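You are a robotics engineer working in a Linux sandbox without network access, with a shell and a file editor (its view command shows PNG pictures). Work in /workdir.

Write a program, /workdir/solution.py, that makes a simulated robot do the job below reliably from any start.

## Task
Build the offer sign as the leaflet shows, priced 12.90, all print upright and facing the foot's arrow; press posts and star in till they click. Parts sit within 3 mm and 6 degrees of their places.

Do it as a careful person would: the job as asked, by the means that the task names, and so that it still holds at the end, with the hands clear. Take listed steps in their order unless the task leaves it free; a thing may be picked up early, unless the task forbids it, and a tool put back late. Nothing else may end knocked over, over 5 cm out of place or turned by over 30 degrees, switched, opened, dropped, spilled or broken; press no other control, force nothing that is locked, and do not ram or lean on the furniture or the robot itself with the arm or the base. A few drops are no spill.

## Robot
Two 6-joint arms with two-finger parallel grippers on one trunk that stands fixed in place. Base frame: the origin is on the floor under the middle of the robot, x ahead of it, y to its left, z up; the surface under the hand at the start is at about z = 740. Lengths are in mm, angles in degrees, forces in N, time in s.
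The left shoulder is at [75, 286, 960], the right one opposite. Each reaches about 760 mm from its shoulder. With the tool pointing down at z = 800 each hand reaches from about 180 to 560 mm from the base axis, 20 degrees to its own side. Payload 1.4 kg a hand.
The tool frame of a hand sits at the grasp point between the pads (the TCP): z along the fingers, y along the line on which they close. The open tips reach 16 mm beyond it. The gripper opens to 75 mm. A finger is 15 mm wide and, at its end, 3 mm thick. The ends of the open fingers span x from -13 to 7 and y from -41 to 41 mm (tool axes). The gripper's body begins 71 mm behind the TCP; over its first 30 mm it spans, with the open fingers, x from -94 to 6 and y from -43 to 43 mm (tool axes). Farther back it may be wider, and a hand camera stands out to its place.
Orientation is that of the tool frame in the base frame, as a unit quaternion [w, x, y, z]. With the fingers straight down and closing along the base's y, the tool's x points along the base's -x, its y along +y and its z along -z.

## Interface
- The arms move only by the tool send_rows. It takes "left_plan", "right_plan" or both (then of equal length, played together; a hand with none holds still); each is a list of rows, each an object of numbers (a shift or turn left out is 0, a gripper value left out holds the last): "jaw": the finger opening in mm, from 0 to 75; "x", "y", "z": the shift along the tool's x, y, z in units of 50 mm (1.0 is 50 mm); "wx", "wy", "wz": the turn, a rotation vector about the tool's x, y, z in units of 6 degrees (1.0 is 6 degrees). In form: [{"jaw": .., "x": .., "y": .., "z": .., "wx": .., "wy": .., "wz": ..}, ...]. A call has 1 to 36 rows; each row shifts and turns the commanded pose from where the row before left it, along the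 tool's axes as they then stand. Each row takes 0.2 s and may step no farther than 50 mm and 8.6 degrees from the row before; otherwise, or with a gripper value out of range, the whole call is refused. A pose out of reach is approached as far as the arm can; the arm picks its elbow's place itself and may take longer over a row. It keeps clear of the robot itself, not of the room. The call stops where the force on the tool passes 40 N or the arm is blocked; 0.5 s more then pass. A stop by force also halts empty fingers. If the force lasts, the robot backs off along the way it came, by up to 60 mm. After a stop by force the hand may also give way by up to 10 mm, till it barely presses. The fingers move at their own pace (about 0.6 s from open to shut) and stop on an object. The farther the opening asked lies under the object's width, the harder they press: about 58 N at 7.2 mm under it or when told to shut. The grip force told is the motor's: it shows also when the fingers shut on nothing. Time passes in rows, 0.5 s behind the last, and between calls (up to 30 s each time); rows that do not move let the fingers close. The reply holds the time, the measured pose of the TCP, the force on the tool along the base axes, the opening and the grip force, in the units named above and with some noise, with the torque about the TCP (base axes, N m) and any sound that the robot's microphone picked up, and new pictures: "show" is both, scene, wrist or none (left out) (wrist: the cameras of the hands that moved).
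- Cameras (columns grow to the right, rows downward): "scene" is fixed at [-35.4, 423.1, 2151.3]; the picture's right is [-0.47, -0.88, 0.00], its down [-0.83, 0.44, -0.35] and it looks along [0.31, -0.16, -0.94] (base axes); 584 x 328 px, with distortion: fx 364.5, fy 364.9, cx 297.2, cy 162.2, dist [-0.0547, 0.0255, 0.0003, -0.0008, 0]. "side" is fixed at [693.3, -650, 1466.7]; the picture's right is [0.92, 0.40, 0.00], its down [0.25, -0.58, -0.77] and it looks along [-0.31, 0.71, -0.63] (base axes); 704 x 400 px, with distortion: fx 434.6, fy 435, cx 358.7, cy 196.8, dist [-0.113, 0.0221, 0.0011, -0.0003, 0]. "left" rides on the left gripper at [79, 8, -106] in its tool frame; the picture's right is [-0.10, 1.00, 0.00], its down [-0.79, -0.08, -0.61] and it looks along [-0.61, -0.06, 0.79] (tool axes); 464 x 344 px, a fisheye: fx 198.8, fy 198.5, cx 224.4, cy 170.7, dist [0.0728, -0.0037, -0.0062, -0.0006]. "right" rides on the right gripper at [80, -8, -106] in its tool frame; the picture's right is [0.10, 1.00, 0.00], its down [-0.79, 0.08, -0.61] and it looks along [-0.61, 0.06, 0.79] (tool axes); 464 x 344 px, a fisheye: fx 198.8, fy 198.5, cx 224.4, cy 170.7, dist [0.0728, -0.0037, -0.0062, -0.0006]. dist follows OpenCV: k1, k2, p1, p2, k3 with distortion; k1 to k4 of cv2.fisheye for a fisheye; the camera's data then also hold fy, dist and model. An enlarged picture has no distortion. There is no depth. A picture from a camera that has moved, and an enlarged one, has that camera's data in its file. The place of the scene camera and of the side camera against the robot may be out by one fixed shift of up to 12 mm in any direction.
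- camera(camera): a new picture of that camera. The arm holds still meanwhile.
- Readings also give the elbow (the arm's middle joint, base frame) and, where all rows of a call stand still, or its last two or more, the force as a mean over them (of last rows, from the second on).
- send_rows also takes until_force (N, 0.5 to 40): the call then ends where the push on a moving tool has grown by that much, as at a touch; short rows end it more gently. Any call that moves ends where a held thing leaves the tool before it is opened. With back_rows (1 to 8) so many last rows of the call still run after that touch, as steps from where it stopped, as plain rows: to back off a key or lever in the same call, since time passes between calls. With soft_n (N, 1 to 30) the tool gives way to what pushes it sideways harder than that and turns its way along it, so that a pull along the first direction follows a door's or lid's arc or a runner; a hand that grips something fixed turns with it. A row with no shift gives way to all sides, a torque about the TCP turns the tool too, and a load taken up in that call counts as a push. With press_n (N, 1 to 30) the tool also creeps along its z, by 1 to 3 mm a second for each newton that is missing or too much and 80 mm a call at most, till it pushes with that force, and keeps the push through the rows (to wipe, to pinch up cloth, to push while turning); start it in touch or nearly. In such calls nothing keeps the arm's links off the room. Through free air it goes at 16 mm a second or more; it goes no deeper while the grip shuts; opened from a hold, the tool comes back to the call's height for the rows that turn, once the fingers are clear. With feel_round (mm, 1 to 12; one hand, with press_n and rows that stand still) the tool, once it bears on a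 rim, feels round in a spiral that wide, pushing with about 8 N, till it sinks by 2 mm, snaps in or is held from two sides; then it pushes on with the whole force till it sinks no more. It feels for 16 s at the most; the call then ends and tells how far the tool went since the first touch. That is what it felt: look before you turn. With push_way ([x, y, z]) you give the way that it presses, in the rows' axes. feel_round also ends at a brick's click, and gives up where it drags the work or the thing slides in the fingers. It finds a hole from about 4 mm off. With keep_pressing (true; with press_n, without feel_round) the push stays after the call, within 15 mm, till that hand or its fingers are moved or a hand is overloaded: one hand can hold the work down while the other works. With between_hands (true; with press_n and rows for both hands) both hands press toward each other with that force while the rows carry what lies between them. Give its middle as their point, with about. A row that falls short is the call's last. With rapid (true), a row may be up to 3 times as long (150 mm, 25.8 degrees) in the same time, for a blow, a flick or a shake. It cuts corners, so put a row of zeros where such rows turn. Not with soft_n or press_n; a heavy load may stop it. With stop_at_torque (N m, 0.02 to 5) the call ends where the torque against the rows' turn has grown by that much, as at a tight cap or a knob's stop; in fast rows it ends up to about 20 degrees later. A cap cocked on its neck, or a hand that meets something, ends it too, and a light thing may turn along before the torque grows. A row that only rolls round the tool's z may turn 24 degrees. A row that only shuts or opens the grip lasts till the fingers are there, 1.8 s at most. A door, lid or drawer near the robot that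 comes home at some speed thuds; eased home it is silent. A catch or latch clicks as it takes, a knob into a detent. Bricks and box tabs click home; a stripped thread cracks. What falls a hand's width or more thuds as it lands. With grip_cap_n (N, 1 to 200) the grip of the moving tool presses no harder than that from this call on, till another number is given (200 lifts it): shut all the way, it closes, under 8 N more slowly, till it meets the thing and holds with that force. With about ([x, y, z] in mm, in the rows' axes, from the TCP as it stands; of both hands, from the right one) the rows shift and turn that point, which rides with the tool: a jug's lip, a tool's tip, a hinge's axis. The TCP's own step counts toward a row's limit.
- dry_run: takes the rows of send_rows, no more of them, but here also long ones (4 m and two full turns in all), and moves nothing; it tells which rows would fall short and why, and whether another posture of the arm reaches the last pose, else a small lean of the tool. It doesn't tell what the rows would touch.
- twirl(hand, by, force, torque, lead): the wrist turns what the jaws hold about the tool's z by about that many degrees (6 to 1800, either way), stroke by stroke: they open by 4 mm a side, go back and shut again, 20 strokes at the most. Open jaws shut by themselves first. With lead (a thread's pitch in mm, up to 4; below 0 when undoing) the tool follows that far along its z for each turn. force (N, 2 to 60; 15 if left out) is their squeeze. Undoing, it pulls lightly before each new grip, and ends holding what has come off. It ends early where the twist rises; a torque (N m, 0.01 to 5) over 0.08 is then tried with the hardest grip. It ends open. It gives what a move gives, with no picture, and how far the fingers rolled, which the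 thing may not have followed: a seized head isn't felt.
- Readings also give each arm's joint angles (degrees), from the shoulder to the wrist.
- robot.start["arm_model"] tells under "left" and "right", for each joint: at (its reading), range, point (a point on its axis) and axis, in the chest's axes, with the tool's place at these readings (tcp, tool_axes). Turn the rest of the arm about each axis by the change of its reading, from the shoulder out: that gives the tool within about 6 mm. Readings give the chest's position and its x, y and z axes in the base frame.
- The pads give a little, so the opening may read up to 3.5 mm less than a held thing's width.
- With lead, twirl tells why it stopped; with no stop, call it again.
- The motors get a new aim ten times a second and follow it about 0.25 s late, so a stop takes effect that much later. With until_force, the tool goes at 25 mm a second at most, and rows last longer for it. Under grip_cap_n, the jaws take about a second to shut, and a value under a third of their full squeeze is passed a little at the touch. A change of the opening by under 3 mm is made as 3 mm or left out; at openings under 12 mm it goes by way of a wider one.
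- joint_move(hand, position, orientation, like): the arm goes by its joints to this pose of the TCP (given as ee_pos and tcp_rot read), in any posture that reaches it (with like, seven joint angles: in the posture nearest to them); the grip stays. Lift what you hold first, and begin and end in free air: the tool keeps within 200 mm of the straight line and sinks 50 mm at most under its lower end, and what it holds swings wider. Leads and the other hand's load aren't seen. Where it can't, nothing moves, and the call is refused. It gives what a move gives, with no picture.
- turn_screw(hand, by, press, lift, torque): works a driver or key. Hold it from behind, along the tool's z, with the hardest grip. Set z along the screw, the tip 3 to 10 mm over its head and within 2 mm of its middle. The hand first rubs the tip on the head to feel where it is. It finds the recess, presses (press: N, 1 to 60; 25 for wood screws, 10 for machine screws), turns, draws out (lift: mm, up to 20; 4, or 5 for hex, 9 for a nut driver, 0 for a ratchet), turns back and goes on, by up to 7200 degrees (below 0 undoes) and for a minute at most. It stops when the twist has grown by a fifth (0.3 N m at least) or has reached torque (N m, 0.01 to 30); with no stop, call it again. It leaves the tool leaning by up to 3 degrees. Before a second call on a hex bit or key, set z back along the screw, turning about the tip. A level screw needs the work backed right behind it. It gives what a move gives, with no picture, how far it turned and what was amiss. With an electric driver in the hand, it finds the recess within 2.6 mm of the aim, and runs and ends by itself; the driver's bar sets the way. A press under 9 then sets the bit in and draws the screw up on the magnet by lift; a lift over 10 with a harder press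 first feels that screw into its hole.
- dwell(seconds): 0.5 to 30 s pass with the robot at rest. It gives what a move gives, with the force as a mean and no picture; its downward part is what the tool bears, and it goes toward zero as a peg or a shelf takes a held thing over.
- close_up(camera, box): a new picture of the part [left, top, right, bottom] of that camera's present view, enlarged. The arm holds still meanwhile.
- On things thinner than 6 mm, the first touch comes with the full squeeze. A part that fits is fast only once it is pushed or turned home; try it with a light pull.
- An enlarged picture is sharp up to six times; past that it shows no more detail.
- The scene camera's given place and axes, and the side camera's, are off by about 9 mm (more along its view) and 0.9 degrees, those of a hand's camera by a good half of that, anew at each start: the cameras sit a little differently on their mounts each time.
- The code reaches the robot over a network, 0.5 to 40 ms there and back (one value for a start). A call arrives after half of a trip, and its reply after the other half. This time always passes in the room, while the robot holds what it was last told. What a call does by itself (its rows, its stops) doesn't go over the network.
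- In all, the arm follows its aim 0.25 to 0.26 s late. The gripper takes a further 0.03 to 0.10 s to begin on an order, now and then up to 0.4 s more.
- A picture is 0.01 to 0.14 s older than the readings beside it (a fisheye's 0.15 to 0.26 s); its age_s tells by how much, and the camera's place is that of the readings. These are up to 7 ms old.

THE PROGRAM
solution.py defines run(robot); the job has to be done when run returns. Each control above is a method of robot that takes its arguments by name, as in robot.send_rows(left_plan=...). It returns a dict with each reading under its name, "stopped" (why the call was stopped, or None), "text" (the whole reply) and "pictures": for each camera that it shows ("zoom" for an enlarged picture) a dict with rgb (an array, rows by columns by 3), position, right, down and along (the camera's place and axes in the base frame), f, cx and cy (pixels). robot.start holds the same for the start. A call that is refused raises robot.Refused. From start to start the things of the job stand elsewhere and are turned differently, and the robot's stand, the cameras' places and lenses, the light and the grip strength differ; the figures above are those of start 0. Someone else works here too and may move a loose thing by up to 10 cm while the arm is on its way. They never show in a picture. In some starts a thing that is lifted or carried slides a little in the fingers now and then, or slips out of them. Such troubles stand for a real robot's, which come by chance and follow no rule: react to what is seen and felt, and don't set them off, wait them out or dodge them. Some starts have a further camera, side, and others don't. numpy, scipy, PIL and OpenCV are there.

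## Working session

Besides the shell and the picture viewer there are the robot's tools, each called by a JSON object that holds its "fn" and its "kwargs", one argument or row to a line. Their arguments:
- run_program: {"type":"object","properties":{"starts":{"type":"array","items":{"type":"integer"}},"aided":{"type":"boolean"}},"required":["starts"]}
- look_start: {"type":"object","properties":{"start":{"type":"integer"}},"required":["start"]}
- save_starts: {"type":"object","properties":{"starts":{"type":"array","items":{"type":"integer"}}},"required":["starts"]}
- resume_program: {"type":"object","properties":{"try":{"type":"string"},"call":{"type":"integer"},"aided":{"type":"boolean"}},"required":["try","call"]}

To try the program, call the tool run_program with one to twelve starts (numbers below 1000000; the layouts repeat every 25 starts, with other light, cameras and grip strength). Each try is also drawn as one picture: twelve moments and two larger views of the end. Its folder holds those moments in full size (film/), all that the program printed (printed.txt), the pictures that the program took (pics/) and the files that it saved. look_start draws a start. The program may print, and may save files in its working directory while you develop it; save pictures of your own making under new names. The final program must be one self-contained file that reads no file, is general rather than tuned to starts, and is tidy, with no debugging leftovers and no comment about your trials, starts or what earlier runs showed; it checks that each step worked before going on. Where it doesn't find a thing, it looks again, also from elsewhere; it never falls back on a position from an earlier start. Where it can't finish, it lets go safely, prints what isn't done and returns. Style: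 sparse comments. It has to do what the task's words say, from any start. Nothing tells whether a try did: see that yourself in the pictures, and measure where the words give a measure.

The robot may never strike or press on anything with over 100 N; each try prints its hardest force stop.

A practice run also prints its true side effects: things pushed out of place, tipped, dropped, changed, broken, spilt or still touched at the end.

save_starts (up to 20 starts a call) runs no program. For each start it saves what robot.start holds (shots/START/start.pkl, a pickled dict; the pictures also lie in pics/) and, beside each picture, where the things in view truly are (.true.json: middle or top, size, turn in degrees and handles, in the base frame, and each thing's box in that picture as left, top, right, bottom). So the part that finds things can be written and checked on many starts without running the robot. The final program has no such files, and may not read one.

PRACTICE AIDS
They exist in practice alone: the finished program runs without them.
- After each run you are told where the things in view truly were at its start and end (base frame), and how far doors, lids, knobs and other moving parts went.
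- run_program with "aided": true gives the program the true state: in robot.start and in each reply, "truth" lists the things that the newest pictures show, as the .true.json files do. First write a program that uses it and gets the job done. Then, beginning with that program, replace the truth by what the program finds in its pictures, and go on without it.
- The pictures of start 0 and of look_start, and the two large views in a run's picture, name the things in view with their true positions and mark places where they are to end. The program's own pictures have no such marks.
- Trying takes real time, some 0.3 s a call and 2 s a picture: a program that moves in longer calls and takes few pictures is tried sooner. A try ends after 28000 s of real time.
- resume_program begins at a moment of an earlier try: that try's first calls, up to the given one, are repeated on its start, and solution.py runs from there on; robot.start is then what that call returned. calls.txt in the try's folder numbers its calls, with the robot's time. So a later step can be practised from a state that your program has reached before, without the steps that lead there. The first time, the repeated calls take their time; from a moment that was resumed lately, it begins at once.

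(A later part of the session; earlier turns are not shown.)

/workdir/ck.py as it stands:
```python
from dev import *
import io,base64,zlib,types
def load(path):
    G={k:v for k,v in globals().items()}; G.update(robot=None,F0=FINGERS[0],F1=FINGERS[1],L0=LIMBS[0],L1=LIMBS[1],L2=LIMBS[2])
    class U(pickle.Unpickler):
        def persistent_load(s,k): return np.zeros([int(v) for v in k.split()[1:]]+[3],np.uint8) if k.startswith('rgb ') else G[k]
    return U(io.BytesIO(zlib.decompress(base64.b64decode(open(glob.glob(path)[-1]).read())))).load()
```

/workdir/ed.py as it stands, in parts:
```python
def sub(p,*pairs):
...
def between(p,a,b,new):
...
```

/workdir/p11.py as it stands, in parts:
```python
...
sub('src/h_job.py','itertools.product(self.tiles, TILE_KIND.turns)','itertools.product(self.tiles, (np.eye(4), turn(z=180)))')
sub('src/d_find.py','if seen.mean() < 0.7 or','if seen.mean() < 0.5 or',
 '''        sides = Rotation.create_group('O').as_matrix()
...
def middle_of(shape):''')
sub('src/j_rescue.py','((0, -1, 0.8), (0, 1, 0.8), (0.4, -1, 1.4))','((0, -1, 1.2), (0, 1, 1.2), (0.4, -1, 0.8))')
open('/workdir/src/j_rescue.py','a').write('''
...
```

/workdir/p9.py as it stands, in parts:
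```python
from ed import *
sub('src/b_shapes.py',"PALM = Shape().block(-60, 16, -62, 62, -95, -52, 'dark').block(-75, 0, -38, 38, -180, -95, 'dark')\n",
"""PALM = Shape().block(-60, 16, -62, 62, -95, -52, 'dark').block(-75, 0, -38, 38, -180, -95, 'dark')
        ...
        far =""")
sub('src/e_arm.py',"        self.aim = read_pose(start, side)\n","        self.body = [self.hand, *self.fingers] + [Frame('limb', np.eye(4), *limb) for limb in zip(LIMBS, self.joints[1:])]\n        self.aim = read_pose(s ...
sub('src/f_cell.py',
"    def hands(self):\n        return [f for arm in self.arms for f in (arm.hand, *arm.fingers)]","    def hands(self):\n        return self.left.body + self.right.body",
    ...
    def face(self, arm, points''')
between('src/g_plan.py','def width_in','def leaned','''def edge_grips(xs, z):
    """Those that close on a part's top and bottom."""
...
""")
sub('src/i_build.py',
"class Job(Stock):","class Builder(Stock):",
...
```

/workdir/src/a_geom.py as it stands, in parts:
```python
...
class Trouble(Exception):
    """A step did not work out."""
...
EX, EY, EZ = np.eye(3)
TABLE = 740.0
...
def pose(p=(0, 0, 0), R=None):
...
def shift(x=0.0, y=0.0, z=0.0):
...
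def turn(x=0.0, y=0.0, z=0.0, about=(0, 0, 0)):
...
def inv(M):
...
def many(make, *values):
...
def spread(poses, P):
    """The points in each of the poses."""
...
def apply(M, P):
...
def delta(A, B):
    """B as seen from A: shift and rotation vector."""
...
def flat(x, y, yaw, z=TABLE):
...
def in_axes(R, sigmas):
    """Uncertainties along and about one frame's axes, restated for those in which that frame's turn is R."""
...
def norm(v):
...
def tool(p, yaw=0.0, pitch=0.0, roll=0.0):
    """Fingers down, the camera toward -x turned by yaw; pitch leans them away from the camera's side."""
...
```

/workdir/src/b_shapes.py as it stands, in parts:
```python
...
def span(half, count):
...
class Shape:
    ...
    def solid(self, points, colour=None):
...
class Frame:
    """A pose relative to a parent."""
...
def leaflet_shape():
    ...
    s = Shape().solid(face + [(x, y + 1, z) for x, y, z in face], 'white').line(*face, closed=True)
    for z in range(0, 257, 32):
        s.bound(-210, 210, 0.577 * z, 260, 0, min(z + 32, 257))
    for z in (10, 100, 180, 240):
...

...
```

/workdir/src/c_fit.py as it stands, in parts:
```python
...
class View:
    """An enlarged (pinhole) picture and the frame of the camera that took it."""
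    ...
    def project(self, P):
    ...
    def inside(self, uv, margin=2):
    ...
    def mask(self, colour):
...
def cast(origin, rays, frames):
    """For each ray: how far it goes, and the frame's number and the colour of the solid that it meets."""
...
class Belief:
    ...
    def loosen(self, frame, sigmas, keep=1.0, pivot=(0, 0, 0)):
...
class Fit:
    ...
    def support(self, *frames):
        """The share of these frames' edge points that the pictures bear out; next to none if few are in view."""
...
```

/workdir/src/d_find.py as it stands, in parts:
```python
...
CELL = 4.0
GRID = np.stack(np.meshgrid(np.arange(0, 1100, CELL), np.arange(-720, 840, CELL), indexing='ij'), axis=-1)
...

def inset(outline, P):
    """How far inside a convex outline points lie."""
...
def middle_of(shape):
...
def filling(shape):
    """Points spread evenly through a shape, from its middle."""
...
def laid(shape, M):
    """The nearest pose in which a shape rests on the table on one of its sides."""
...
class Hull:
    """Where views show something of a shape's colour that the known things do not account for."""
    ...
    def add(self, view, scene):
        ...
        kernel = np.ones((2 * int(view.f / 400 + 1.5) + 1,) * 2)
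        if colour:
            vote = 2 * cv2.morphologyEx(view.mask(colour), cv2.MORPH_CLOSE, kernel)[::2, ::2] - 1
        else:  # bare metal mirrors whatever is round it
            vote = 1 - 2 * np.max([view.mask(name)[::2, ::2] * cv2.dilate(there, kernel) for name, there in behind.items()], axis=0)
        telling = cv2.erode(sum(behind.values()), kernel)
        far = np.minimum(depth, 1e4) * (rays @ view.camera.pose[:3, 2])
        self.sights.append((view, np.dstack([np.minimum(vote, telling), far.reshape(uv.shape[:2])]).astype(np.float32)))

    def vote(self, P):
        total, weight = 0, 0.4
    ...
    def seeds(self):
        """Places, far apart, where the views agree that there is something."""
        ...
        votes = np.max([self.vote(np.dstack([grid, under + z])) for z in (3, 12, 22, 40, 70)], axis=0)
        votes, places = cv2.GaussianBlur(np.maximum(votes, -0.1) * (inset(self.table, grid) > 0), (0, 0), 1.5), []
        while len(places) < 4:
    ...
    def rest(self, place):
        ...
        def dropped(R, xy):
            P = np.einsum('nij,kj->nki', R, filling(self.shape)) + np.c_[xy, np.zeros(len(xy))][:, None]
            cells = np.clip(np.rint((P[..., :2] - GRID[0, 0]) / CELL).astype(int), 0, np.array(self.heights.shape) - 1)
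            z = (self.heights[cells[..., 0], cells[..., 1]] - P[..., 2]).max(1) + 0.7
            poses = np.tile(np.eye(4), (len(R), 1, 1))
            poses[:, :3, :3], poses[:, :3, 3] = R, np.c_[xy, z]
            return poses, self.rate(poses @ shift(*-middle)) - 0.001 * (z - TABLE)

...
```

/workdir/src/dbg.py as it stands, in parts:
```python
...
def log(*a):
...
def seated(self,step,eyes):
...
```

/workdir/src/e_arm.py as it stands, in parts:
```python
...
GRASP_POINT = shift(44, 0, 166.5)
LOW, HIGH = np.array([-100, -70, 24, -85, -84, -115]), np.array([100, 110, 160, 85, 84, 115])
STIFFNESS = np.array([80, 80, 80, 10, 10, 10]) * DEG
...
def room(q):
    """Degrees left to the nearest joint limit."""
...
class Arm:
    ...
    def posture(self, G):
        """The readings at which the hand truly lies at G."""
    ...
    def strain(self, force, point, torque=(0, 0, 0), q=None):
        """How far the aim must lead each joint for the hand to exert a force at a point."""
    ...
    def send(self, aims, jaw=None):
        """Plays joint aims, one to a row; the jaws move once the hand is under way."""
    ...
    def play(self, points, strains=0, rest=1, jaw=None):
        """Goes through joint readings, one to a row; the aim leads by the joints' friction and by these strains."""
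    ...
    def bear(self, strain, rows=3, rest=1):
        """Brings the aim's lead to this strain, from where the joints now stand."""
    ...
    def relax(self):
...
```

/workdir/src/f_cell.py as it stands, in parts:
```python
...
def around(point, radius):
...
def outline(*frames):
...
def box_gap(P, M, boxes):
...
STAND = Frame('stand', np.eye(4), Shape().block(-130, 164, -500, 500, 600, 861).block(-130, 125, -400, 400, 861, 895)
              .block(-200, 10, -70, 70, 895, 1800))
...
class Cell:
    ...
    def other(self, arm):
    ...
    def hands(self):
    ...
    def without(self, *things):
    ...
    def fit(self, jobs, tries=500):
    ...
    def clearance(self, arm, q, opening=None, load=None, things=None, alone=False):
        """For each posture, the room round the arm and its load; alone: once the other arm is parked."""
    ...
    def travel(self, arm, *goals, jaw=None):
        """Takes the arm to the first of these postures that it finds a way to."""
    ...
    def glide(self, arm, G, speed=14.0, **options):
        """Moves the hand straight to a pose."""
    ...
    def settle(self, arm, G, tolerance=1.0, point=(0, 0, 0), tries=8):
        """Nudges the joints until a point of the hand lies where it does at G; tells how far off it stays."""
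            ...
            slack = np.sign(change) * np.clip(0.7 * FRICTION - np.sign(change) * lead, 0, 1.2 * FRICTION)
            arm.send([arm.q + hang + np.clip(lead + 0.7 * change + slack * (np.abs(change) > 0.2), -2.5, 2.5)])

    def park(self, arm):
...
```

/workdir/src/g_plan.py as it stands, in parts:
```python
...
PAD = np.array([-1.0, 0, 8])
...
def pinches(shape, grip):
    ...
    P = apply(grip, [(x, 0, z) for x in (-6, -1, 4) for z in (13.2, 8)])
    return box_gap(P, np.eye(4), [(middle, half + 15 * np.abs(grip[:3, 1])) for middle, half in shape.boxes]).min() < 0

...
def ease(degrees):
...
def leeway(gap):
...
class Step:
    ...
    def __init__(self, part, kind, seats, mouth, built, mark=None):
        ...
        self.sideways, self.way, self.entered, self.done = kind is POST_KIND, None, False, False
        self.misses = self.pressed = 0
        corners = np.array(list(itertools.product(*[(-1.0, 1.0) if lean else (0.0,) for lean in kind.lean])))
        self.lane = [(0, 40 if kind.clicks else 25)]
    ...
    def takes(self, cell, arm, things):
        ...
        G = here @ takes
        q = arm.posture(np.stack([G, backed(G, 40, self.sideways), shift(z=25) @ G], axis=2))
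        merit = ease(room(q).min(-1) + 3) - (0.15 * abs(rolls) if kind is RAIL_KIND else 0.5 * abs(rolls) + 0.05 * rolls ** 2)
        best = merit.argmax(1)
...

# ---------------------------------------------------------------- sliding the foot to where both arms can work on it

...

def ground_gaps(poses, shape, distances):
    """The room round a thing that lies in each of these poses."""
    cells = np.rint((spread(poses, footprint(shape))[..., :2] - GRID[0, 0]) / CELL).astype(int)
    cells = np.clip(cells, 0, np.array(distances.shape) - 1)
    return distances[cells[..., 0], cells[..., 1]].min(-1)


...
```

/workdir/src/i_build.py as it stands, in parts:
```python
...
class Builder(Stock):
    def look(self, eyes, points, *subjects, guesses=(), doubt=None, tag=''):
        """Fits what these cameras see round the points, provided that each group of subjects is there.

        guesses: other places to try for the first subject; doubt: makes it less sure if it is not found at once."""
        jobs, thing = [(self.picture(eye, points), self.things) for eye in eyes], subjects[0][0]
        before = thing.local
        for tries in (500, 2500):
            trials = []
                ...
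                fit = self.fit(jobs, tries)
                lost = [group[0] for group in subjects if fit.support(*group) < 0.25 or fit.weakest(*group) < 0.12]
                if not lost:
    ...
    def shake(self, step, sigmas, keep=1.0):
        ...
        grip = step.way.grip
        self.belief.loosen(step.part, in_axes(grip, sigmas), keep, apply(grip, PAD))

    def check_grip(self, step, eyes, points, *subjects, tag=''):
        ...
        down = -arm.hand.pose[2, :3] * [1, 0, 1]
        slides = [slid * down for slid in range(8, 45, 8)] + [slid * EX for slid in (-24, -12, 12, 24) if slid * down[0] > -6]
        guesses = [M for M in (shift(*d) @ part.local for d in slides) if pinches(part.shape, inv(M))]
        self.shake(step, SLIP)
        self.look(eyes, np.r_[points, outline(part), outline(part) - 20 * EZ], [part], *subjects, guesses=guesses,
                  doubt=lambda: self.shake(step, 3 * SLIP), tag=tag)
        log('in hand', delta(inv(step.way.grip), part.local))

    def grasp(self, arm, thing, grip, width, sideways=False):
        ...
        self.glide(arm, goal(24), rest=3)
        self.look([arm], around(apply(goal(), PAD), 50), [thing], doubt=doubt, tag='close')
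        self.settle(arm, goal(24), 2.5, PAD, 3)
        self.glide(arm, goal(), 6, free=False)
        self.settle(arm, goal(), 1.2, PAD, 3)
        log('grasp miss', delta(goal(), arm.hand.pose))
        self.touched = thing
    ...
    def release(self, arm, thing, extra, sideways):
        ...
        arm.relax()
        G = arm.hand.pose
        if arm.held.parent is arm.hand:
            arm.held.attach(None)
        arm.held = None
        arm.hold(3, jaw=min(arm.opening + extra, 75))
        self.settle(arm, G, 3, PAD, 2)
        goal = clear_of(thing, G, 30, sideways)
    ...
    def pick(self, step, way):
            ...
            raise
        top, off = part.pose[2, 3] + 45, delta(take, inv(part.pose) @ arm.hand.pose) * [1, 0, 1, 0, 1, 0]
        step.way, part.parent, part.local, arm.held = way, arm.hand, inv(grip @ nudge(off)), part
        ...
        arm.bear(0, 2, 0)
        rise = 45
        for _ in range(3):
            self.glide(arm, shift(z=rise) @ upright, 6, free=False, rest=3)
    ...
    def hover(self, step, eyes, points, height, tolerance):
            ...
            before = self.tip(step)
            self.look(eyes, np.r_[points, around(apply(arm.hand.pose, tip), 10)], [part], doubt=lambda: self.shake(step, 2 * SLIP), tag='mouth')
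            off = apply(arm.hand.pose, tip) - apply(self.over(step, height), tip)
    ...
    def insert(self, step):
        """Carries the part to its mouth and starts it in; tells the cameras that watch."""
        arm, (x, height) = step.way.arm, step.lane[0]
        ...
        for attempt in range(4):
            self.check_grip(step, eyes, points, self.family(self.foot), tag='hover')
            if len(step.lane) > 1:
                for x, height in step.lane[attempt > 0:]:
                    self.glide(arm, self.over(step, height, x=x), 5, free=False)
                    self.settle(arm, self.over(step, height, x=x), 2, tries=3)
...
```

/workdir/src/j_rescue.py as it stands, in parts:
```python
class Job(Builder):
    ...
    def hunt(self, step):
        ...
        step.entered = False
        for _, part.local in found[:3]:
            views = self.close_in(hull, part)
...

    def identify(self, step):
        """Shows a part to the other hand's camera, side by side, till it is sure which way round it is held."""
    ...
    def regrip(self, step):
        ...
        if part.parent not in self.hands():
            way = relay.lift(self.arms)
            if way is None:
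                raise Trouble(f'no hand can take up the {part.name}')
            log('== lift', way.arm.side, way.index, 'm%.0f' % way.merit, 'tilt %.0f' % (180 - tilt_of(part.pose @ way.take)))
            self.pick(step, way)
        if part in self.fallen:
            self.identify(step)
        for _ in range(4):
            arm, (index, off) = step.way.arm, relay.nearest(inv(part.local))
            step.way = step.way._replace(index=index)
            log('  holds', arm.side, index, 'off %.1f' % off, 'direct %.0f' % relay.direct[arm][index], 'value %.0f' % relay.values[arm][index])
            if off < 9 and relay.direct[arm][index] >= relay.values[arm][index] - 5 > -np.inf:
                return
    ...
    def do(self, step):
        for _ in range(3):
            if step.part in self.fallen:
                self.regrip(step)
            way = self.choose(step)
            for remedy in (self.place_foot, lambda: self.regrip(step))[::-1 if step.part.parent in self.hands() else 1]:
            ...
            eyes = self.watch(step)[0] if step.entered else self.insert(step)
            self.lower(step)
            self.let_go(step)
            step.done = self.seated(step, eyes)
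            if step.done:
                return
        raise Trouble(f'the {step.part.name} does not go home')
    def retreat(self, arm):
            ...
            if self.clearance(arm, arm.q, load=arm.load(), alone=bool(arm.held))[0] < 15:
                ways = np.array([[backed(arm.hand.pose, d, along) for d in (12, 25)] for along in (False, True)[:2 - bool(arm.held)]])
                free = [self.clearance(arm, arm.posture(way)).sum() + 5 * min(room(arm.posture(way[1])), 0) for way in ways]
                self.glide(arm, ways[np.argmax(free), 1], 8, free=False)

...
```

View /workdir/v/m.png

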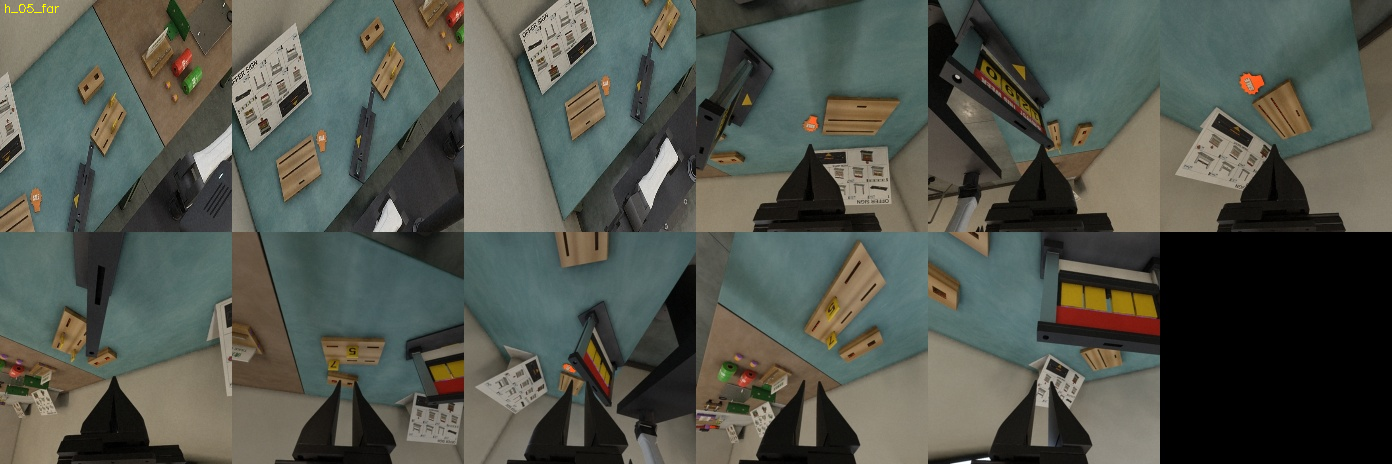

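View /workdir/v/n.png

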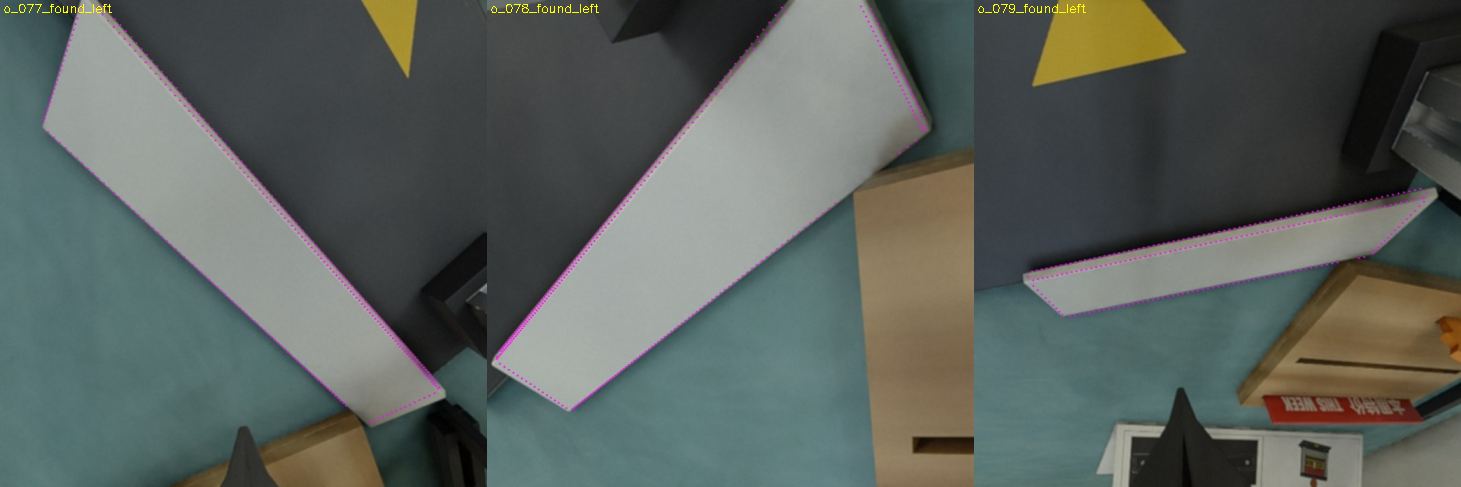

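```bash
cd /workdir; cat > t17.py <<'EOF'
from ck import *
def hull(path):
    j,e,c=load('runs/'+path+'.b64'); V=[]
    for jpg,f,centre,M in e['views']:
        rgb=cv2.imdecode(np.frombuffer(jpg,np.uint8),1); V.append(View(dict(rgb=rgb,f=f,cx=centre[0]+.5,cy=centre[1]+.5),Frame('c',M)))
    return j,e,V
if __name__=='__main__':
  for path,name in [('039_start2/ck_*hull05','star'),('039_start2/ck_*hull01','name slat'),('039_start2/ck_*hull03','tile'),('039_start1/ck_*hull03','tile'),('039_start1/ck_*hull05','rail')]:
    j,e,V=hull(path); col=e['shape'].colours[0]
    T=[t for t in e['truth'] if name in t['name'] and t['centre'][2]<756 and 'block' not in t['name']]; print(path,col,T and T[0]['centre'])
    if not T: T=[dict(centre=[511,259,743])]
    for v in V:
        P=np.array(T[0]['centre'],float)+np.array([(x,y,0) for x in range(-60,61,2) for y in range(-60,61,2)]); uv,z=v.project(P); ok=v.inside(uv)&(z>20)
        if ok.mean()<.5: continue
        s=cv2.GaussianBlur(v.rgb.astype(np.float32),(0,0),.8); L=np.log(s+10); a,b,val=L[...,0]-L[...,1],L[...,2]-L[...,1],s.max(2)
        teal=(a<-.11)&(a>-.5)&(abs(b)<.15)&(val>55); a,b,val=a-np.median(a[teal])-.22,b-np.median(b[teal])+.02,val/np.median(val[teal])
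        u=np.rint(uv[ok]).astype(int); A,B,Vv,m=[x[u[:,1],u[:,0]] for x in (a,b,val,v.mask(col))]
        k=np.argsort({'orange':-A,'yellow':B,'white':-Vv,'dark':Vv}[col])[:300]
        print('   f%.0f a %.2f b %.2f v %.2f mask %.2f'%(v.f,np.median(A[k]),np.median(B[k]),np.median(Vv[k]),m[k].mean()),s[u[k,1],u[k,0]].mean(0).round())
EOF
python3 t17.py | head -32; python3 mk.py src/dbg.py ex/e7.py
```

```text
039_start2/ck_*hull05 orange [511.0, 259.0, 743.0]
   f697 a 0.43 b -0.52 v 1.58 mask 0.35 [178. 113.  60.]
   f641 a 0.42 b -0.52 v 1.57 mask 0.33 [178. 114.  62.]
   f575 a 0.41 b -0.50 v 1.55 mask 0.29 [176. 114.  62.]
   f210 a 0.46 b -0.65 v 1.63 mask 0.83 [164. 100.  44.]
   f210 a 0.49 b -0.83 v 1.55 mask 1.00 [157.  91.  32.]
   f210 a 1.37 b -0.23 v 1.19 mask 0.00 [109.  20.  13.]
   f210 a 0.46 b -0.87 v 1.52 mask 0.99 [151.  93.  33.]
   f210 a 0.28 b -0.34 v 0.62 mask 0.00 [70. 43. 27.]
039_start2/ck_*hull01 white []
   f697 a 0.17 b -0.20 v 1.24 mask 0.23 [141. 117.  90.]
   f644 a 0.18 b -0.20 v 1.26 mask 0.21 [141. 117.  90.]
   f575 a 0.17 b -0.20 v 1.24 mask 0.25 [139. 117.  91.]
   f210 a 0.21 b -0.29 v 1.23 mask 0.00 [129. 109.  79.]
   f210 a -0.21 b 0.02 v 1.10 mask 0.00 [109. 108.  89.]
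   f210 a -0.04 b 0.00 v 1.41 mask 0.96 [141. 149. 143.]
   f210 a -0.03 b -0.01 v 1.39 mask 0.97 [144. 151. 145.]
   f210 a -0.02 b -0.01 v 1.43 mask 0.91 [147. 154. 149.]
039_start2/ck_*hull03 yellow [495.0, -57.0, 742.0]
   f697 a 0.14 b -0.88 v 1.54 mask 1.00 [158. 136.  46.]
   f641 a 0.14 b -0.83 v 1.50 mask 1.00 [151. 130.  45.]
   f575 a 0.14 b -0.82 v 1.45 mask 1.00 [148. 128.  45.]
   f210 a 0.17 b -1.15 v 1.45 mask 1.00 [140. 114.  27.]
   f210 a 0.16 b -1.18 v 1.54 mask 1.00 [144. 119.  27.]
   f210 a 0.17 b -1.13 v 1.59 mask 1.00 [158. 131.  32.]
   f210 a 0.16 b -1.11 v 1.60 mask 1.00 [142. 120.  31.]
   f210 a 0.17 b -1.01 v 1.62 mask 1.00 [148. 125.  38.]
   f210 a 0.15 b -0.61 v 1.54 mask 0.61 [148. 128.  65.]
039_start1/ck_*hull03 yellow [545.0, -88.0, 742.0]
   f640 a 0.13 b -0.82 v 1.44 mask 1.00 [131. 113.  40.]
   f596 a 0.13 b -0.81 v 1.46 mask 1.00 [130. 112.  41.]
   f640 a 0.12 b -0.83 v 1.47 mask 1.00 [131. 113.  41.]
```

```bash
cd /workdir; python3 - <<'EOF'
import re,glob,numpy as np,collections
D=collections.defaultdict(list)
key={'post':'post ','name':'names ','price':'pricc ','tile':'tile ','header':'heads ','top':'top  ','star':'star '}
for f in glob.glob('runs/037_start*/log.txt')+glob.glob('runs/039_start[1236]*/log.txt'):
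    part=None
    for l in open(f):
        m=re.search(r'== (\w+)',l)
        if m and m[1] in key: part=m[1]
        m=re.search(r'fit#\d+ (close|mouth) ',l)
        if m and part:
            v=[int(x) for x in re.findall(key[part]+r'(\d+)/',l)]
            if v: D[m[1],part].append(max(v))
for k,v in sorted(D.items()): print(k,len(v),np.sort(v)[:5],np.percentile(v,[10,50]).round())
EOF
```

```text
('close', 'header') 12 [32 56 63 64 65] [57. 65.]
('close', 'name') 14 [49 50 53 61 62] [51. 76.]
('close', 'post') 51 [ 3 65 66 69 74] [74. 81.]
('close', 'price') 12 [63 63 67 70 75] [63. 76.]
('close', 'star') 10 [42 46 48 49 49] [46. 51.]
('close', 'tile') 56 [27 39 44 46 54] [58. 68.]
('close', 'top') 13 [68 69 70 76 82] [69. 87.]
('mouth', 'header') 19 [46 47 56 61 62] [54. 66.]
('mouth', 'name') 16 [49 49 53 53 53] [51. 58.]
('mouth', 'post') 44 [64 64 66 66 67] [67. 76.]
('mouth', 'price') 13 [52 60 61 62 63] [60. 65.]
('mouth', 'star') 11 [46 49 56 56 57] [49. 58.]
('mouth', 'tile') 122 [55 58 59 60 62] [65. 76.]
('mouth', 'top') 16 [56 65 66 69 70] [66. 73.]
```

```bash
cd /workdir; cat > p12.py <<'EOF'
from ed import *
sub('src/e_arm.py','np.array([-100, -70, 24, -85','np.array([-100, -70, 27, -85')
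sub('src/f_cell.py','''            arm.send([arm.q + hang + np.clip(lead + 0.7 * change + slack * (np.abs(change) > 0.2), -2.5, 2.5)])''',
'''            aim = arm.q + hang + np.clip(lead + 0.7 * change + slack * (np.abs(change) > 0.2), -2.5, 2.5)
            arm.send([aim] * (3 if arm.q[2] < 50 else 1))  # stretched out, the arm is slow to come to rest''')
sub('src/g_plan.py','''np.stack([G, backed(G, 40, self.sideways), shift(z=25) @ G], axis=2))
        merit = ease(room(q).min(-1) + 3)''','''np.stack([G, backed(G, self.rise, self.sideways), shift(z=self.rise) @ G], axis=2))
        merit = ease(room(q).min(-1) + 3)''',
'''        self.misses = self.pressed = 0
''','''        self.rise, self.misses, self.pressed = 36 if self.sideways else 28, 0, 0
''',
'''    return box_gap(P, np.eye(4), [(middle, half + 15 * np.abs(grip[:3, 1])) for middle, half in shape.boxes]).min() < 0''',
'''    boxes = [(middle, half + 15 * np.abs(grip[:3, 1])) for middle, half in shape.boxes if half.max() > 10]
    return box_gap(P, np.eye(4), boxes).min() < 0''')
sub('src/i_build.py',
'guesses=(), doubt=None, tag','guesses=(), doubt=None, least=0.25, tag',
'''guesses: other places to try for the first subject; doubt: makes it less sure if it is not found at once."""''',
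'''guesses: other places to try for the first subject; doubt: makes it less sure unless it has the least support at once."""''',
'for tries in (500, 2500):','for tries, least in ((500, least), (2500, 0.25)):',
'if fit.support(*group) < 0.25 or','if fit.support(*group) < least or',
'''        slides = [slid * down for slid in range(8, 45, 8)] + [slid * EX for slid in (-24, -12, 12, 24) if slid * down[0] > -6]
        guesses = [M for M in (shift(*d) @ part.local for d in slides) if pinches(part.shape, inv(M))]
        self.shake(step, SLIP)
        self.look(eyes, np.r_[points, outline(part), outline(part) - 20 * EZ], [part], *subjects, guesses=guesses,
                  doubt=lambda: self.shake(step, 3 * SLIP), tag=tag)
''','''        slides = [slid * down for slid in range(8, 70, 8)] + [slid * EX for slid in (-24, -12, 12, 24) if slid * down[0] > -6]
        guesses = [M for M in (shift(*d) @ part.local for d in slides) if pinches(part.shape, inv(M) @ shift(z=6))]

        def doubt():
            guesses.extend([turn(y=swing, about=PAD) @ M for M in [part.local] + guesses[:8] for swing in (-30, -15, 15, 30)])
            self.shake(step, 2 * SLIP)

        self.shake(step, SLIP)
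        self.look(eyes, np.r_[points, outline(part), outline(part) - 20 * EZ], [part], *subjects,
                  guesses=guesses, doubt=doubt, least=0.4, tag=tag)
''',
'''        self.belief.loosen(step.part, in_axes(grip, sigmas), keep, apply(grip, PAD))
''','''        self.belief.loosen(step.part, in_axes(grip, sigmas), keep, apply(inv(step.part.local), PAD))

    def precarious(self, step):
        """Whether a part that is held has slid to the fingertips, or has swung round."""
        hold = inv(step.part.local)
        return not pinches(step.part.shape, hold @ shift(z=-3)) or norm(delta(step.way.grip, hold)[3:]) > 15
''',
'''[thing], doubt=doubt, tag='close')''','''[thing], doubt=doubt, least=0.4, tag='close')''',
'''        self.settle(arm, goal(), 1.2, PAD, 3)
''','''        if self.settle(arm, goal(), 1.2, PAD, 3) > 4:
            self.settle(arm, goal(), 3, PAD, 4)
''',
'''        top, off = part.pose[2, 3] + 45, delta(take''','''        rise = 45 if room(arm.posture(shift(z=45) @ arm.hand.pose)) > 0 else step.rise
        top, off = part.pose[2, 3] + rise, delta(take''',
'''        rise = 45
        for _''','''        for _''',
'''[part], doubt=lambda: self.shake(step, 2 * SLIP), tag='mouth')''','''[part],
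                      doubt=lambda: self.shake(step, 2 * SLIP), least=0.4, tag='mouth')''',
'''"""Carries the part to its mouth and starts it in; tells the cameras that watch."""''',
'''"""Carries the part to its mouth and starts it in; tells the cameras that watch, or none if it needs a new grip."""''',
'''tag='hover')
''','''tag='hover')
            if self.precarious(step):
                return []
''')
sub('src/d_find.py','''        if colour:
            vote = 2 * cv2.morphologyEx(view.mask(colour), cv2.MORPH_CLOSE, kernel)[::2, ::2] - 1
        else:  # bare metal mirrors whatever is round it
            vote = 1 - 2 * np.max([view.mask(name)[::2, ::2] * cv2.dilate(there, kernel) for name, there in behind.items()], axis=0)
        telling = cv2.erode(sum(behind.values()), kernel)
''','''        telling = cv2.erode(sum(behind.values()), kernel)
        strange = 1 - np.max([view.mask(name)[::2, ::2] * cv2.dilate(there, kernel) for name, there in behind.items()], axis=0)
        own = cv2.morphologyEx(view.mask(colour), cv2.MORPH_CLOSE, kernel)[::2, ::2] if colour else strange  # metal only mirrors
        vote = 2 * np.maximum(own, 0.75 * strange * telling) - 1
''','''cv2.GaussianBlur(np.maximum(votes, -0.1) * (inset(self.table, grid) > 0), (0, 0), 1.5), []''',
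'''cv2.GaussianBlur(np.where(inset(self.table, grid) > 0, np.maximum(votes, -0.1), -0.2), (0, 0), 1.5), []''',
'''- 0.001 * (z - TABLE)''','''- 0.001 * (z - TABLE) - (inset(self.table, xy) < 0)''')
sub('src/j_rescue.py','''        for _, part.local in found[:3]:''','''        for part.local in [local for score, local in found[:3] if score > 0]:''',
'''    def identify(self, step):''','''    def rakings(self, part):
        """Shifts that would take a fallen part into the open and within reach, and the merit of each."""
        body = apply(part.pose, filling(part.shape) + middle_of(part.shape))
        moves = many(lambda length, yaw: length * turn(z=yaw)[:3, 0], (30, 55, 85, 120, 160), range(0, 360, 15))
        gap = look_up(ground(self.without(part) + [STAND], self.table, -10), body + many(lambda t: t * moves[:, None], span(0.5, 9) + 0.5))
        gap = np.minimum(gap, 45).min(-1) + np.minimum(gap, 0).mean(-1)
        reach = np.min([np.linalg.norm((body.mean(0) + moves - arm.base[:3, 3])[:, :2], axis=1) for arm in self.arms], axis=0)
        merit = gap[-1] - 0.5 * np.maximum(np.abs(reach - 350) - 90, 0) - 0.05 * np.linalg.norm(moves, axis=1)
        return moves, np.where(np.all(gap > np.minimum(gap[0], 6) - 3, axis=0), merit, -np.inf)

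    def rake(self, step):
        """Draws a fallen part along under the shut fingertips."""
        part, count, options = step.part, 8000, []
        spots = apply(part.pose, filling(part.shape) + middle_of(part.shape))
        spots = (spots + spots.mean(0)) / 2 + 0.3 * (spots - spots.mean(0)) * self.rng.uniform(-1, 1, (len(spots), 1))
        tops = np.array([[cast(p + 300 * EZ + d, -EZ[None], [part])[0][0] for d in around((0, 0, 0), 3)[[0, 1, 3, 4]]] for p in spots])
        spots = (spots + (300 - np.minimum(tops, 1e3).min(1)[:, None]) * EZ)[np.ptp(np.minimum(tops, 1e3), axis=1) + tops.min(1) // 400 * 9 < 5]
        moves, merits = self.rakings(part)
        i, k = self.rng.integers(len(spots), size=count), self.rng.choice(np.argsort(-merits)[:40], count)
        leans = self.rng.uniform((0, -50, -30), (360, 30, 30), (count, 3))
        G = np.array([tool(p, *lean) @ shift(1, 0, -16) for p, lean in zip(spots[i], leans)])
        path = np.repeat(G[:, None], 7, axis=1)
        path[..., :3, 3] += np.array([0, 0, 0.25, 0.5, 0.75, 1, 1])[:, None] * moves[k, None] + np.outer([40, 3, 3, 3, 3, 3, 40], EZ)
        for arm in self.arms:
            q = arm.posture(path)
            merit = merits[k] / 3 + ease(room(q).min(1)) - np.abs(leans[:, 1:]).sum(1) / 15 - np.linalg.norm(spots[i] - spots.mean(0), axis=1) / 10
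            for n in np.argsort(-merit)[:60]:
                options.append((merit[n] + leeway(self.clearance(arm, q[n], 0, things=self.without(part), alone=True).min()), arm, n))
        merit, arm, n = max(options, key=lambda option: option[0])
        if not np.isfinite(merit):
            raise Trouble(f'no hand can get at the {part.name}')
        log('== rake', arm.side, merit, moves[k[n]], leans[n], merits[k[n]])
        touch, move = inv(part.pose) @ G[n], moves[k[n]]
        self.park(self.other(arm))
        self.travel(arm, arm.posture(path[n, 0]), jaw=0)
        self.look([arm], outline(part), [part], doubt=lambda: self.belief.loosen(part, 6 * SEATED), tag='rake')
        self.settle(arm, shift(z=12) @ part.pose @ touch, 2, PAD, 0)
        self.glide(arm, shift(z=10) @ part.pose @ touch, 8, rest=2)
        self.settle(arm, shift(z=10) @ part.pose @ touch, 2, PAD, 3)
        self.glide(arm, part.pose @ touch, 5, free=False)
        self.lose(part)
        arm.bear(arm.strain(-5 * EZ, arm.hand.pose[:3, 3]), 3, 2)
        path = many(lambda t: shift(*t * move) @ arm.hand.pose, np.linspace(0, 1, int(norm(move) / 6) + 1)[1:])
        q = arm.posture(path)
        arm.play(q, arm.strain(3 * move / norm(move) - 5 * EZ, path[:, :3, 3], q=q), 2)
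        log('raked', delta(path[-1], arm.hand.pose))
        arm.relax()
        self.glide(arm, shift(z=40) @ arm.hand.pose, 8, free=False)

    def identify(self, step):''',
'''            way = relay.lift(self.arms)
            if way is None:
''','''            way = relay.lift(self.arms)
            for _ in range(3):
                if part.parent is None and (way is None or way.merit < -25 or step.misses > 2):
                    self.rake(step)
                    self.hunt(step)
                    way, step.misses = relay.lift(self.arms), 0
            if way is None:
''',
'''            if off < 9 and relay.direct''','''            if off < 12 and not self.precarious(step) and relay.direct''',
'''            step.way = step.way._replace(index=index)
''','''            step.way = step.way._replace(index=index, grip=relay.holds[index])
''',
'''            if step.part in self.fallen:
                self.regrip(step)
''','''            if step.part in self.fallen or step.part.parent in self.hands() and self.precarious(step):
                self.regrip(step)
''',
'''            self.lower(step)
            self.let_go(step)
            step.done = self.seated(step, eyes)
            if step.done:
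''','''            if eyes:
                self.lower(step)
                self.let_go(step)
                step.done = self.seated(step, eyes)
            if step.done:
''',
'''                ways = np.array([[backed(arm.hand.pose, d, along) for d in (12, 25)] for along in (False, True)[:2 - bool(arm.held)]])
                free = [self.clearance(arm, arm.posture(way)).sum() + 5 * min(room(arm.posture(way[1])), 0) for way in ways]
''','''                G = arm.hand.pose
                inward = (arm.base - G)[:3, 3] * [1, 1, 0]
                ways = [EZ, 0.7 * (EZ + inward / norm(inward)), -G[:3, 2]][:3 - bool(arm.held)]
                ways = np.array([[shift(*d * way) @ G for d in (12, 25)] for way in ways])
                free = [self.clearance(arm, q, load=arm.load()).sum() + 5 * min(room(q[1]), 0) for q in arm.posture(ways)]
''')
sub('src/j_rescue.py','''        self.settle(arm, shift(z=12) @ part.pose @ touch, 2, PAD, 0)
''','')
sub('src/g_plan.py','''def ground_gaps(poses, shape, distances):
    """The room round a thing that lies in each of these poses."""
    cells = np.rint((spread(poses, footprint(shape))[..., :2] - GRID[0, 0]) / CELL).astype(int)
    cells = np.clip(cells, 0, np.array(distances.shape) - 1)
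    return distances[cells[..., 0], cells[..., 1]].min(-1)
''','''def ground_gaps(poses, shape, distances):
    """The room round a thing that lies in each of these poses."""
    return look_up(distances, spread(poses, footprint(shape))).min(-1)
''')
sub('src/d_find.py','''            cells = np.clip(np.rint((P[..., :2] - GRID[0, 0]) / CELL).astype(int), 0, np.array(self.heights.shape) - 1)
            z = (self.heights[cells[..., 0], cells[..., 1]] - P[..., 2]).max(1) + 0.7''','''            z = (look_up(self.heights, P) - P[..., 2]).max(1) + 0.7''',
'''def inset(outline, P):''','''def look_up(chart, P):
    cells = np.clip(np.rint((P[..., :2] - GRID[0, 0]) / CELL).astype(int), 0, np.array(chart.shape) - 1)
    return chart[cells[..., 0], cells[..., 1]]


def inset(outline, P):''')
EOF
python3 p12.py && python3 mk.py src/dbg.py ex/e7.py && cat > t18.py <<'EOF'
from t17 import *
for path in sys.argv[1:]:
    j,e,V=hull(path); t0=time.time(); H=Hull(e['shape'],j.things,j.table)
    for v in V: H.add(v,j.things)
    F=sorted(map(H.rest,H.seeds()),key=lambda f:-f[0])
    print(path,'%.0fs'%(time.time()-t0),[('%.2f'%s,apply(M,middle_of(e['shape'])).round().tolist()) for s,M in F[:2]])
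EOF
python3 t18.py '039_start2/ck_*hull05' '039_start2/ck_*hull01' '039_start2/ck_*hull03' '039_start1/ck_*hull01' '039_start1/ck_*hull03' '039_start1/ck_*hull05' '039_start6/ck_*hull01'; (python3 t2.py 0 1 2 3 4 5 6 & python3 t2.py 7 8 9 10 11 12; wait) | cut -c1-230
```

```text
039_start2/ck_*hull05 4s [('0.50', [512.0, 254.0, 745.0]), ('0.35', [846.0, 249.0, 744.0])]
039_start2/ck_*hull01 3s [('0.71', [472.0, 165.0, 763.0]), ('0.50', [797.0, 237.0, 743.0])]
039_start2/ck_*hull03 3s [('0.72', [496.0, -60.0, 744.0]), ('0.36', [803.0, 238.0, 759.0])]
039_start1/ck_*hull01 3s [('0.72', [606.0, -77.0, 757.0]), ('0.72', [606.0, -77.0, 757.0])]
039_start1/ck_*hull03 3s [('0.56', [548.0, -88.0, 749.0]), ('0.22', [869.0, 168.0, 754.0])]
039_start1/ck_*hull05 3s [('0.71', [365.0, -165.0, 751.0]), ('0.71', [364.0, -165.0, 751.0])]
039_start6/ck_*hull01 3s [('0.84', [476.0, 70.0, 753.0]), ('0.81', [469.0, 68.0, 760.0])]
7 [535. 142.  51.] -> [382.  68. 160.] L2 [('l', 36)] t 3 9 post r m24 x0 z145 y90 p30 r0 s0 | post r m24 x0 z145 y90 p30 r0 s0
0 [ 600.  -85. -161.] -> [ 348.   15. -160.] L12 [('r', 37), ('l', 4)] t 3 11 post r m24 x0 z145 y90 p30 r0 s0 | post r m24 x0 z145 y180 p30 r0 s0
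8 [487.  -2. 169.] -> [435.  15. 160.] L5 [('l', 9)] t 4 7 post r m24 x0 z145 y90 p30 r0 s0 | post r m24 x0 z145 y90 p30 r0 s0
1 [463.  50.  78.] -> [400.  32. 120.] L6 [('l', 15)] t 4 9 post r m21 x0 z120 y90 p82 r0 s0 | post r m22 x0 z95 y90 p58 r0 s0
2 [467. 113.  90.] -> [382.  50. 140.] L3 [('l', 20)] t 4 9 post r m22 x0 z120 y90 p45 r0 s0 | post r m22 x0 z120 y90 p45 r0 s0
9 [540.  65.  58.] -> [400.  50. 150.] L5 [('r', 30)] t 3 15 post r m22 x0 z120 y90 p58 r0 s0 | post r m22 x0 z95 y90 p70 r0 s0
10 [545. 202.  86.] -> [435.  50.   0.] L8 [('l', 35)] t 4 9 post r m22 x0 z95 y90 p58 r0 s0 | post r m24 x0 z145 y90 p30 r0 s0
3 [529. 158. -24.] -> [348.  85. 120.] L28 [('l', 45)] t 3 16 post r m22 x0 z95 y90 p58 r0 s0 | post r m18 x0 z172 y90 p58 r0 s0 | head l m15 x0 z32 y180 p10 r9 s0 | top  r m15 x0 z12 y-0 p-30 r0 s0
11 [421. 118.  89.] -> [382.  50. 130.] L2 [('l', 16)] t 4 10 post r m24 x0 z145 y90 p30 r0 s0 | post r m24 x0 z145 y90 p30 r0 s0
4 [549.  43. 147.] -> [400.  50. 150.] L4 [('l', 20)] t 4 12 post r m22 x0 z95 y-0 p58 r0 s0 | post r m22 x0 z95 y90 p58 r0 s0
12 [ 723. -119.  173.] -> [400.  50. 160.] L4 [('r', 39), ('l', 11)] t 4 10 post r m24 x0 z145 y-0 p30 r0 s0 | post r m23 x0 z145 y90 p30 r0 s0
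5 [340.  16.  43.] -> [348.  32. -70.] L7 [('l', 30)] t 4 19 post r m21 x0 z145 y90 p45 r0 s0 | post r m22 x0 z95 y90 p58 r0 s0
6 [ 546. -121.  163.] -> [418.  -2. 150.] L9 [('l', 24)] t 3 11 post r m22 x0 z95 y90 p58 r0 s0 | post r m22 x0 z95 y90 p58 r0 s0
```

```bash
cd /workdir; python3 - <<'EOF'
from ed import *
sub('src/b_shapes.py','''    for z in range(0, 257, 32):
''','''    s.solid([(x, y + dy, z) for x in (-210, 210) for y, z in ((149, 255), (265, 0)) for dy in (0, 1)])
    for z in range(0, 257, 32):
''')
between('src/j_rescue.py','    def rakings','    def identify','''    def rake(self, step):
        """Draws a fallen part along under the shut fingertips."""
        part = step.part
        arm, touch, move = best_raking(self, part)
        self.park(self.other(arm))
        self.travel(arm, arm.posture(shift(z=40) @ part.pose @ touch), jaw=0)
        self.look([arm], outline(part), [part], doubt=lambda: self.belief.loosen(part, 6 * SEATED), tag='rake')
        self.glide(arm, shift(z=10) @ part.pose @ touch, 8, rest=2)
        self.settle(arm, shift(z=10) @ part.pose @ touch, 2, PAD, 3)
        self.glide(arm, part.pose @ touch, 5, free=False)
        self.lose(part)
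        arm.bear(arm.strain(-5 * EZ, arm.hand.pose[:3, 3]), 3, 2)
        path = many(lambda t: shift(*t * move) @ arm.hand.pose, np.linspace(0, 1, int(norm(move) / 6) + 1)[1:])
        q = arm.posture(path)
        arm.play(q, arm.strain(3 * move / norm(move) - 5 * EZ, path[:, :3, 3], q=q), 2)
        log('raked', delta(path[-1], arm.hand.pose))
        arm.relax()
        self.glide(arm, shift(z=40) @ arm.hand.pose, 8, free=False)

''')
sub('src/g_plan.py','''# ---------------------------------------------------------------- sliding the foot''','''def best_raking(cell, part):
    """The arm, its touch on a fallen part's top, and the shift that best bring the part into the open and within reach."""
    things, body, count = cell.without(part), apply(part.pose, filling(part.shape) + middle_of(part.shape)), 8000
    moves = many(lambda length, yaw: length * turn(z=yaw)[:3, 0], (30, 55, 85, 120, 160), range(0, 360, 15))
    gap = look_up(ground(things + [STAND], cell.table, -10), body + many(lambda t: t * moves[:, None], np.linspace(0, 1, 9)))
    gap = np.minimum(gap, 45).min(-1) + np.minimum(gap, 0).mean(-1)
    reach = np.min([np.linalg.norm((body.mean(0) + moves - arm.base[:3, 3])[:, :2], axis=1) for arm in cell.arms], axis=0)
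    gain = gap[-1] - 0.5 * np.maximum(np.abs(reach - 350) - 90, 0) - 0.05 * np.linalg.norm(moves, axis=1)
    gain[np.any(gap < np.minimum(gap[0], 6) - 3, axis=0)] = -np.inf
    above = body.mean(0) + 5000 * EZ
    rays = (body[:, None] + around((0, 0, 0), 3) - above).reshape(-1, 3) / 5000
    tops = above[2] - np.minimum(cast(above, rays, [part])[0], 1e4).reshape(len(body), -1) * -rays[::6, 2:]
    spots = np.c_[body[:, :2], tops.max(1)][(tops.min(1) > TABLE) & (np.ptp(tops, axis=1) < 7) | (np.arange(len(body)) == body[:, 2].argmax())]
    spots, k = cell.rng.choice(spots, count), cell.rng.choice(np.argsort(-gain)[:40], count)
    leans = cell.rng.uniform((0, -50, -30), (360, 30, 30), (count, 3))
    G = np.array([tool(spot, *lean) @ shift(1, 0, -16) for spot, lean in zip(spots, leans)])
    path, options = np.repeat(G[:, None], 7, axis=1), []
    path[..., :3, 3] += np.array([0, 0, 0.25, 0.5, 0.75, 1, 1])[:, None] * moves[k, None] + np.outer([40, 3, 3, 3, 3, 3, 40], EZ)
    for arm in cell.arms:
        q = arm.posture(path)
        merit = gain[k] / 3 + ease(room(q).min(1)) - np.abs(leans[:, 1:]).sum(1) / 15 - np.linalg.norm(spots - body.mean(0), axis=1) / 10
        options += [(merit[n] + leeway(cell.clearance(arm, q[n], 0, things=things, alone=True).min()), arm, n)
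                    for n in np.argsort(-merit)[:60]]
    merit, arm, n = max(options, key=lambda option: option[0])
    if not np.isfinite(merit):
        raise Trouble(f'no hand can get at the {part.name}')
    log('== rake', arm.side, merit, moves[k[n]], leans[n], gain[k[n]], spots[n] - body.mean(0))
    return arm, inv(part.pose) @ G[n], moves[k[n]]


# ---------------------------------------------------------------- sliding the foot''')
EOF
python3 mk.py src/dbg.py ex/e7.py; cat dev.py; cat > t19.py <<'EOF'
from t12 import *
import dev
j=job('039_start6/ck_*hull02'); j.things=[t for t in j.things]
S=sys.modules[Job.__module__].__dict__ if Job.__module__ in sys.modules else Job.do.__globals__
Job.do.__globals__['log']=lambda *a: print(*a)
st=j.steps[2]; print(st.part.pose.round(1)); t0=time.time(); best_raking(j,st.part); print(time.time()-t0)
rng=np.random.default_rng(1)
for k in (0,3,4,9,10):
    st=j.steps[k]; p=st.part; par,loc=p.parent,p.local
    for x,y in ((700,-60),(300,200)):
        p.parent=None; p.local=laid(p.shape,flat(x,y,rng.uniform(0,360))@turn(x=90))
        try: print(p.name,x,y,end=' '); best_raking(j,p)
        except Trouble as e: print(e)
    p.parent,p.local=par,loc
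EOF
python3 t19.py
```

```text
import pickle,json,glob,sys,time,os
for f in sorted(glob.glob('/workdir/src/[a-z]_*.py')): exec(compile(open(f).read(),f,'exec'))
from mont import mont
np.set_printoptions(precision=2,suppress=True,linewidth=170)
def campose(p):
    R=np.array([p['right'],p['down'],p['along']],float).T; u,_,v=np.linalg.svd(R); return pose(p['position'],u@v)
def overlay(view,targets,scene,scale=2,gap=5):
    e=Edges(view,targets,scene,[],gap)
    im=cv2.resize(view.rgb[:,:,::-1],None,fx=scale,fy=scale,interpolation=cv2.INTER_CUBIC)
    for u in e.uv: cv2.circle(im,tuple(np.rint(((u+.5)*scale-.5)*8).astype(int).tolist()),6,(255,0,255),-1,cv2.LINE_AA,3)
    return im
def truth(s):
    th={}
    for f in glob.glob(f'/workdir/shots/{s}/pics/*.true.json'):
        for t in json.load(open(f))['things']: th.setdefault(t['name'],{})[tuple(t['centre'])]=t
    return {k:list(v.values()) for k,v in th.items()}
from scipy.spatial.transform import Rotation as Rot
def rpose(r,h):
    q=r[h+'_tcp_rot']; return pose(r[h+'_ee_pos'],Rot.from_quat([q[1],q[2],q[3],q[0]]).as_matrix())
def true_scene(s):
    T=truth(s)
    if 'post block' not in T:
        a,b=T['sign post'][:2]; T['post block']=[dict(centre=(np.array(a['centre'])+b['centre'])/2,yaw=a['yaw'])]
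    g=lambda n:flat(*T[n][0]['centre'][:2],T[n][0]['yaw']); c=spread(.4,.4,.05,.02,.02,.4)
    foot=Frame('foot',g('sign foot'),FOOT,cov=c); rail=Frame('rail',g('top rail'),RAIL,cov=c); cas=Frame('cas',g('price cassette'),CASSETTE,cov=c)
    pb=Frame('pb',g('post block'),POST_BLOCK,cov=c); tb=Frame('tb',g('tile block'),TILE_BLOCK,cov=c); sb=Frame('sb',g('name slat'),SLAT_BLOCK,cov=c)
    kids=[Frame('post',shift(x,0,8),POST,pb) for x in(-40,40)]+[Frame('tile',shift(x,y,8),TILE,tb) for x in(-70,0,70) for y in(-32,32)]
    kids+=[Frame('name',shift(0,0,8),NAME,sb),Frame('header',shift(0,55,8),HEADER,sb),Frame('star',shift(0,-55,8),STAR,sb)]
    return [foot,rail,cas,pb,tb,sb],kids
def log(*a): print(*a)
def trace(*a): pass
def put(arm,q):
    G=forward(arm.base,q)[-1]; x,y,z,w=Rot.from_matrix(G[:3,:3]).as_quat(); s=arm.side
    arm.lost=True; arm.read({s+'_ee_pos':G[:3,3],s+'_tcp_rot':[w,x,y,z],s+'_gripper_width':arm.opening,s+'_ft_force':[0,0,0]})
[[ -0.3  -0.5  -0.8 492.7]
 [  1.   -0.1  -0.3  75. ]
 [  0.   -0.9   0.5 741.7]
 [  0.    0.    0.    1. ]]
== rake left 5.812713693771559 [-7.76 28.98  0.  ] [63.2  -6.16  4.92] -12.554169977859022 [ 1.28 12.05  3.6 ]
0.9301414489746094
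post 700 -60 == rake left -24.06575726428423 [-120.    0.    0.] [ 52.98  22.86 -27.84] -65.7843841913467 [-12.95  69.24  12.33]
post 300 200 == rake right 1.9857840823860609 [160.   0.   0.] [324.08 -15.9   17.54] -12.079700296265738 [ -9.97 -34.08  12.33]
price cassette 700 -60 == rake right -7.345613964962958 [-103.92  -60.      0.  ] [103.48  17.9  -27.5 ] -27.905723032804474 [-42.6  -54.56  11.53]
price cassette 300 200 == rake left -4.174812304132202 [160.   0.   0.] [265.14  26.01  -5.19] -29.303489249093193 [ 4.42  5.96 11.53]
tile 700 -60 no hand can get at the tile
tile 300 200 == rake left 7.670270442746979 [73.61 42.5   0.  ] [296.94   4.8   -1.92] -6.307142857142857 [-16.82   1.8    5.54]
top rail 700 -60 == rake right -21.364629238957363 [-42.5  -73.61   0.  ] [273.82 -16.32  27.29] -44.93678481676551 [-21.39  43.15  14.16]
top rail 300 200 == rake left -2.4371125420145705 [160.   0.   0.] [ 87.74 -15.99   2.07] -20.868617398398264 [-30.71  12.21  14.16]
star 700 -60 no hand can get at the star
star 300 200 == rake left 7.105560726545968 [82.1 22.   0. ] [48.57 -6.73 -3.  ] -6.2785714285714285 [-20.4    4.31   5.36]
```

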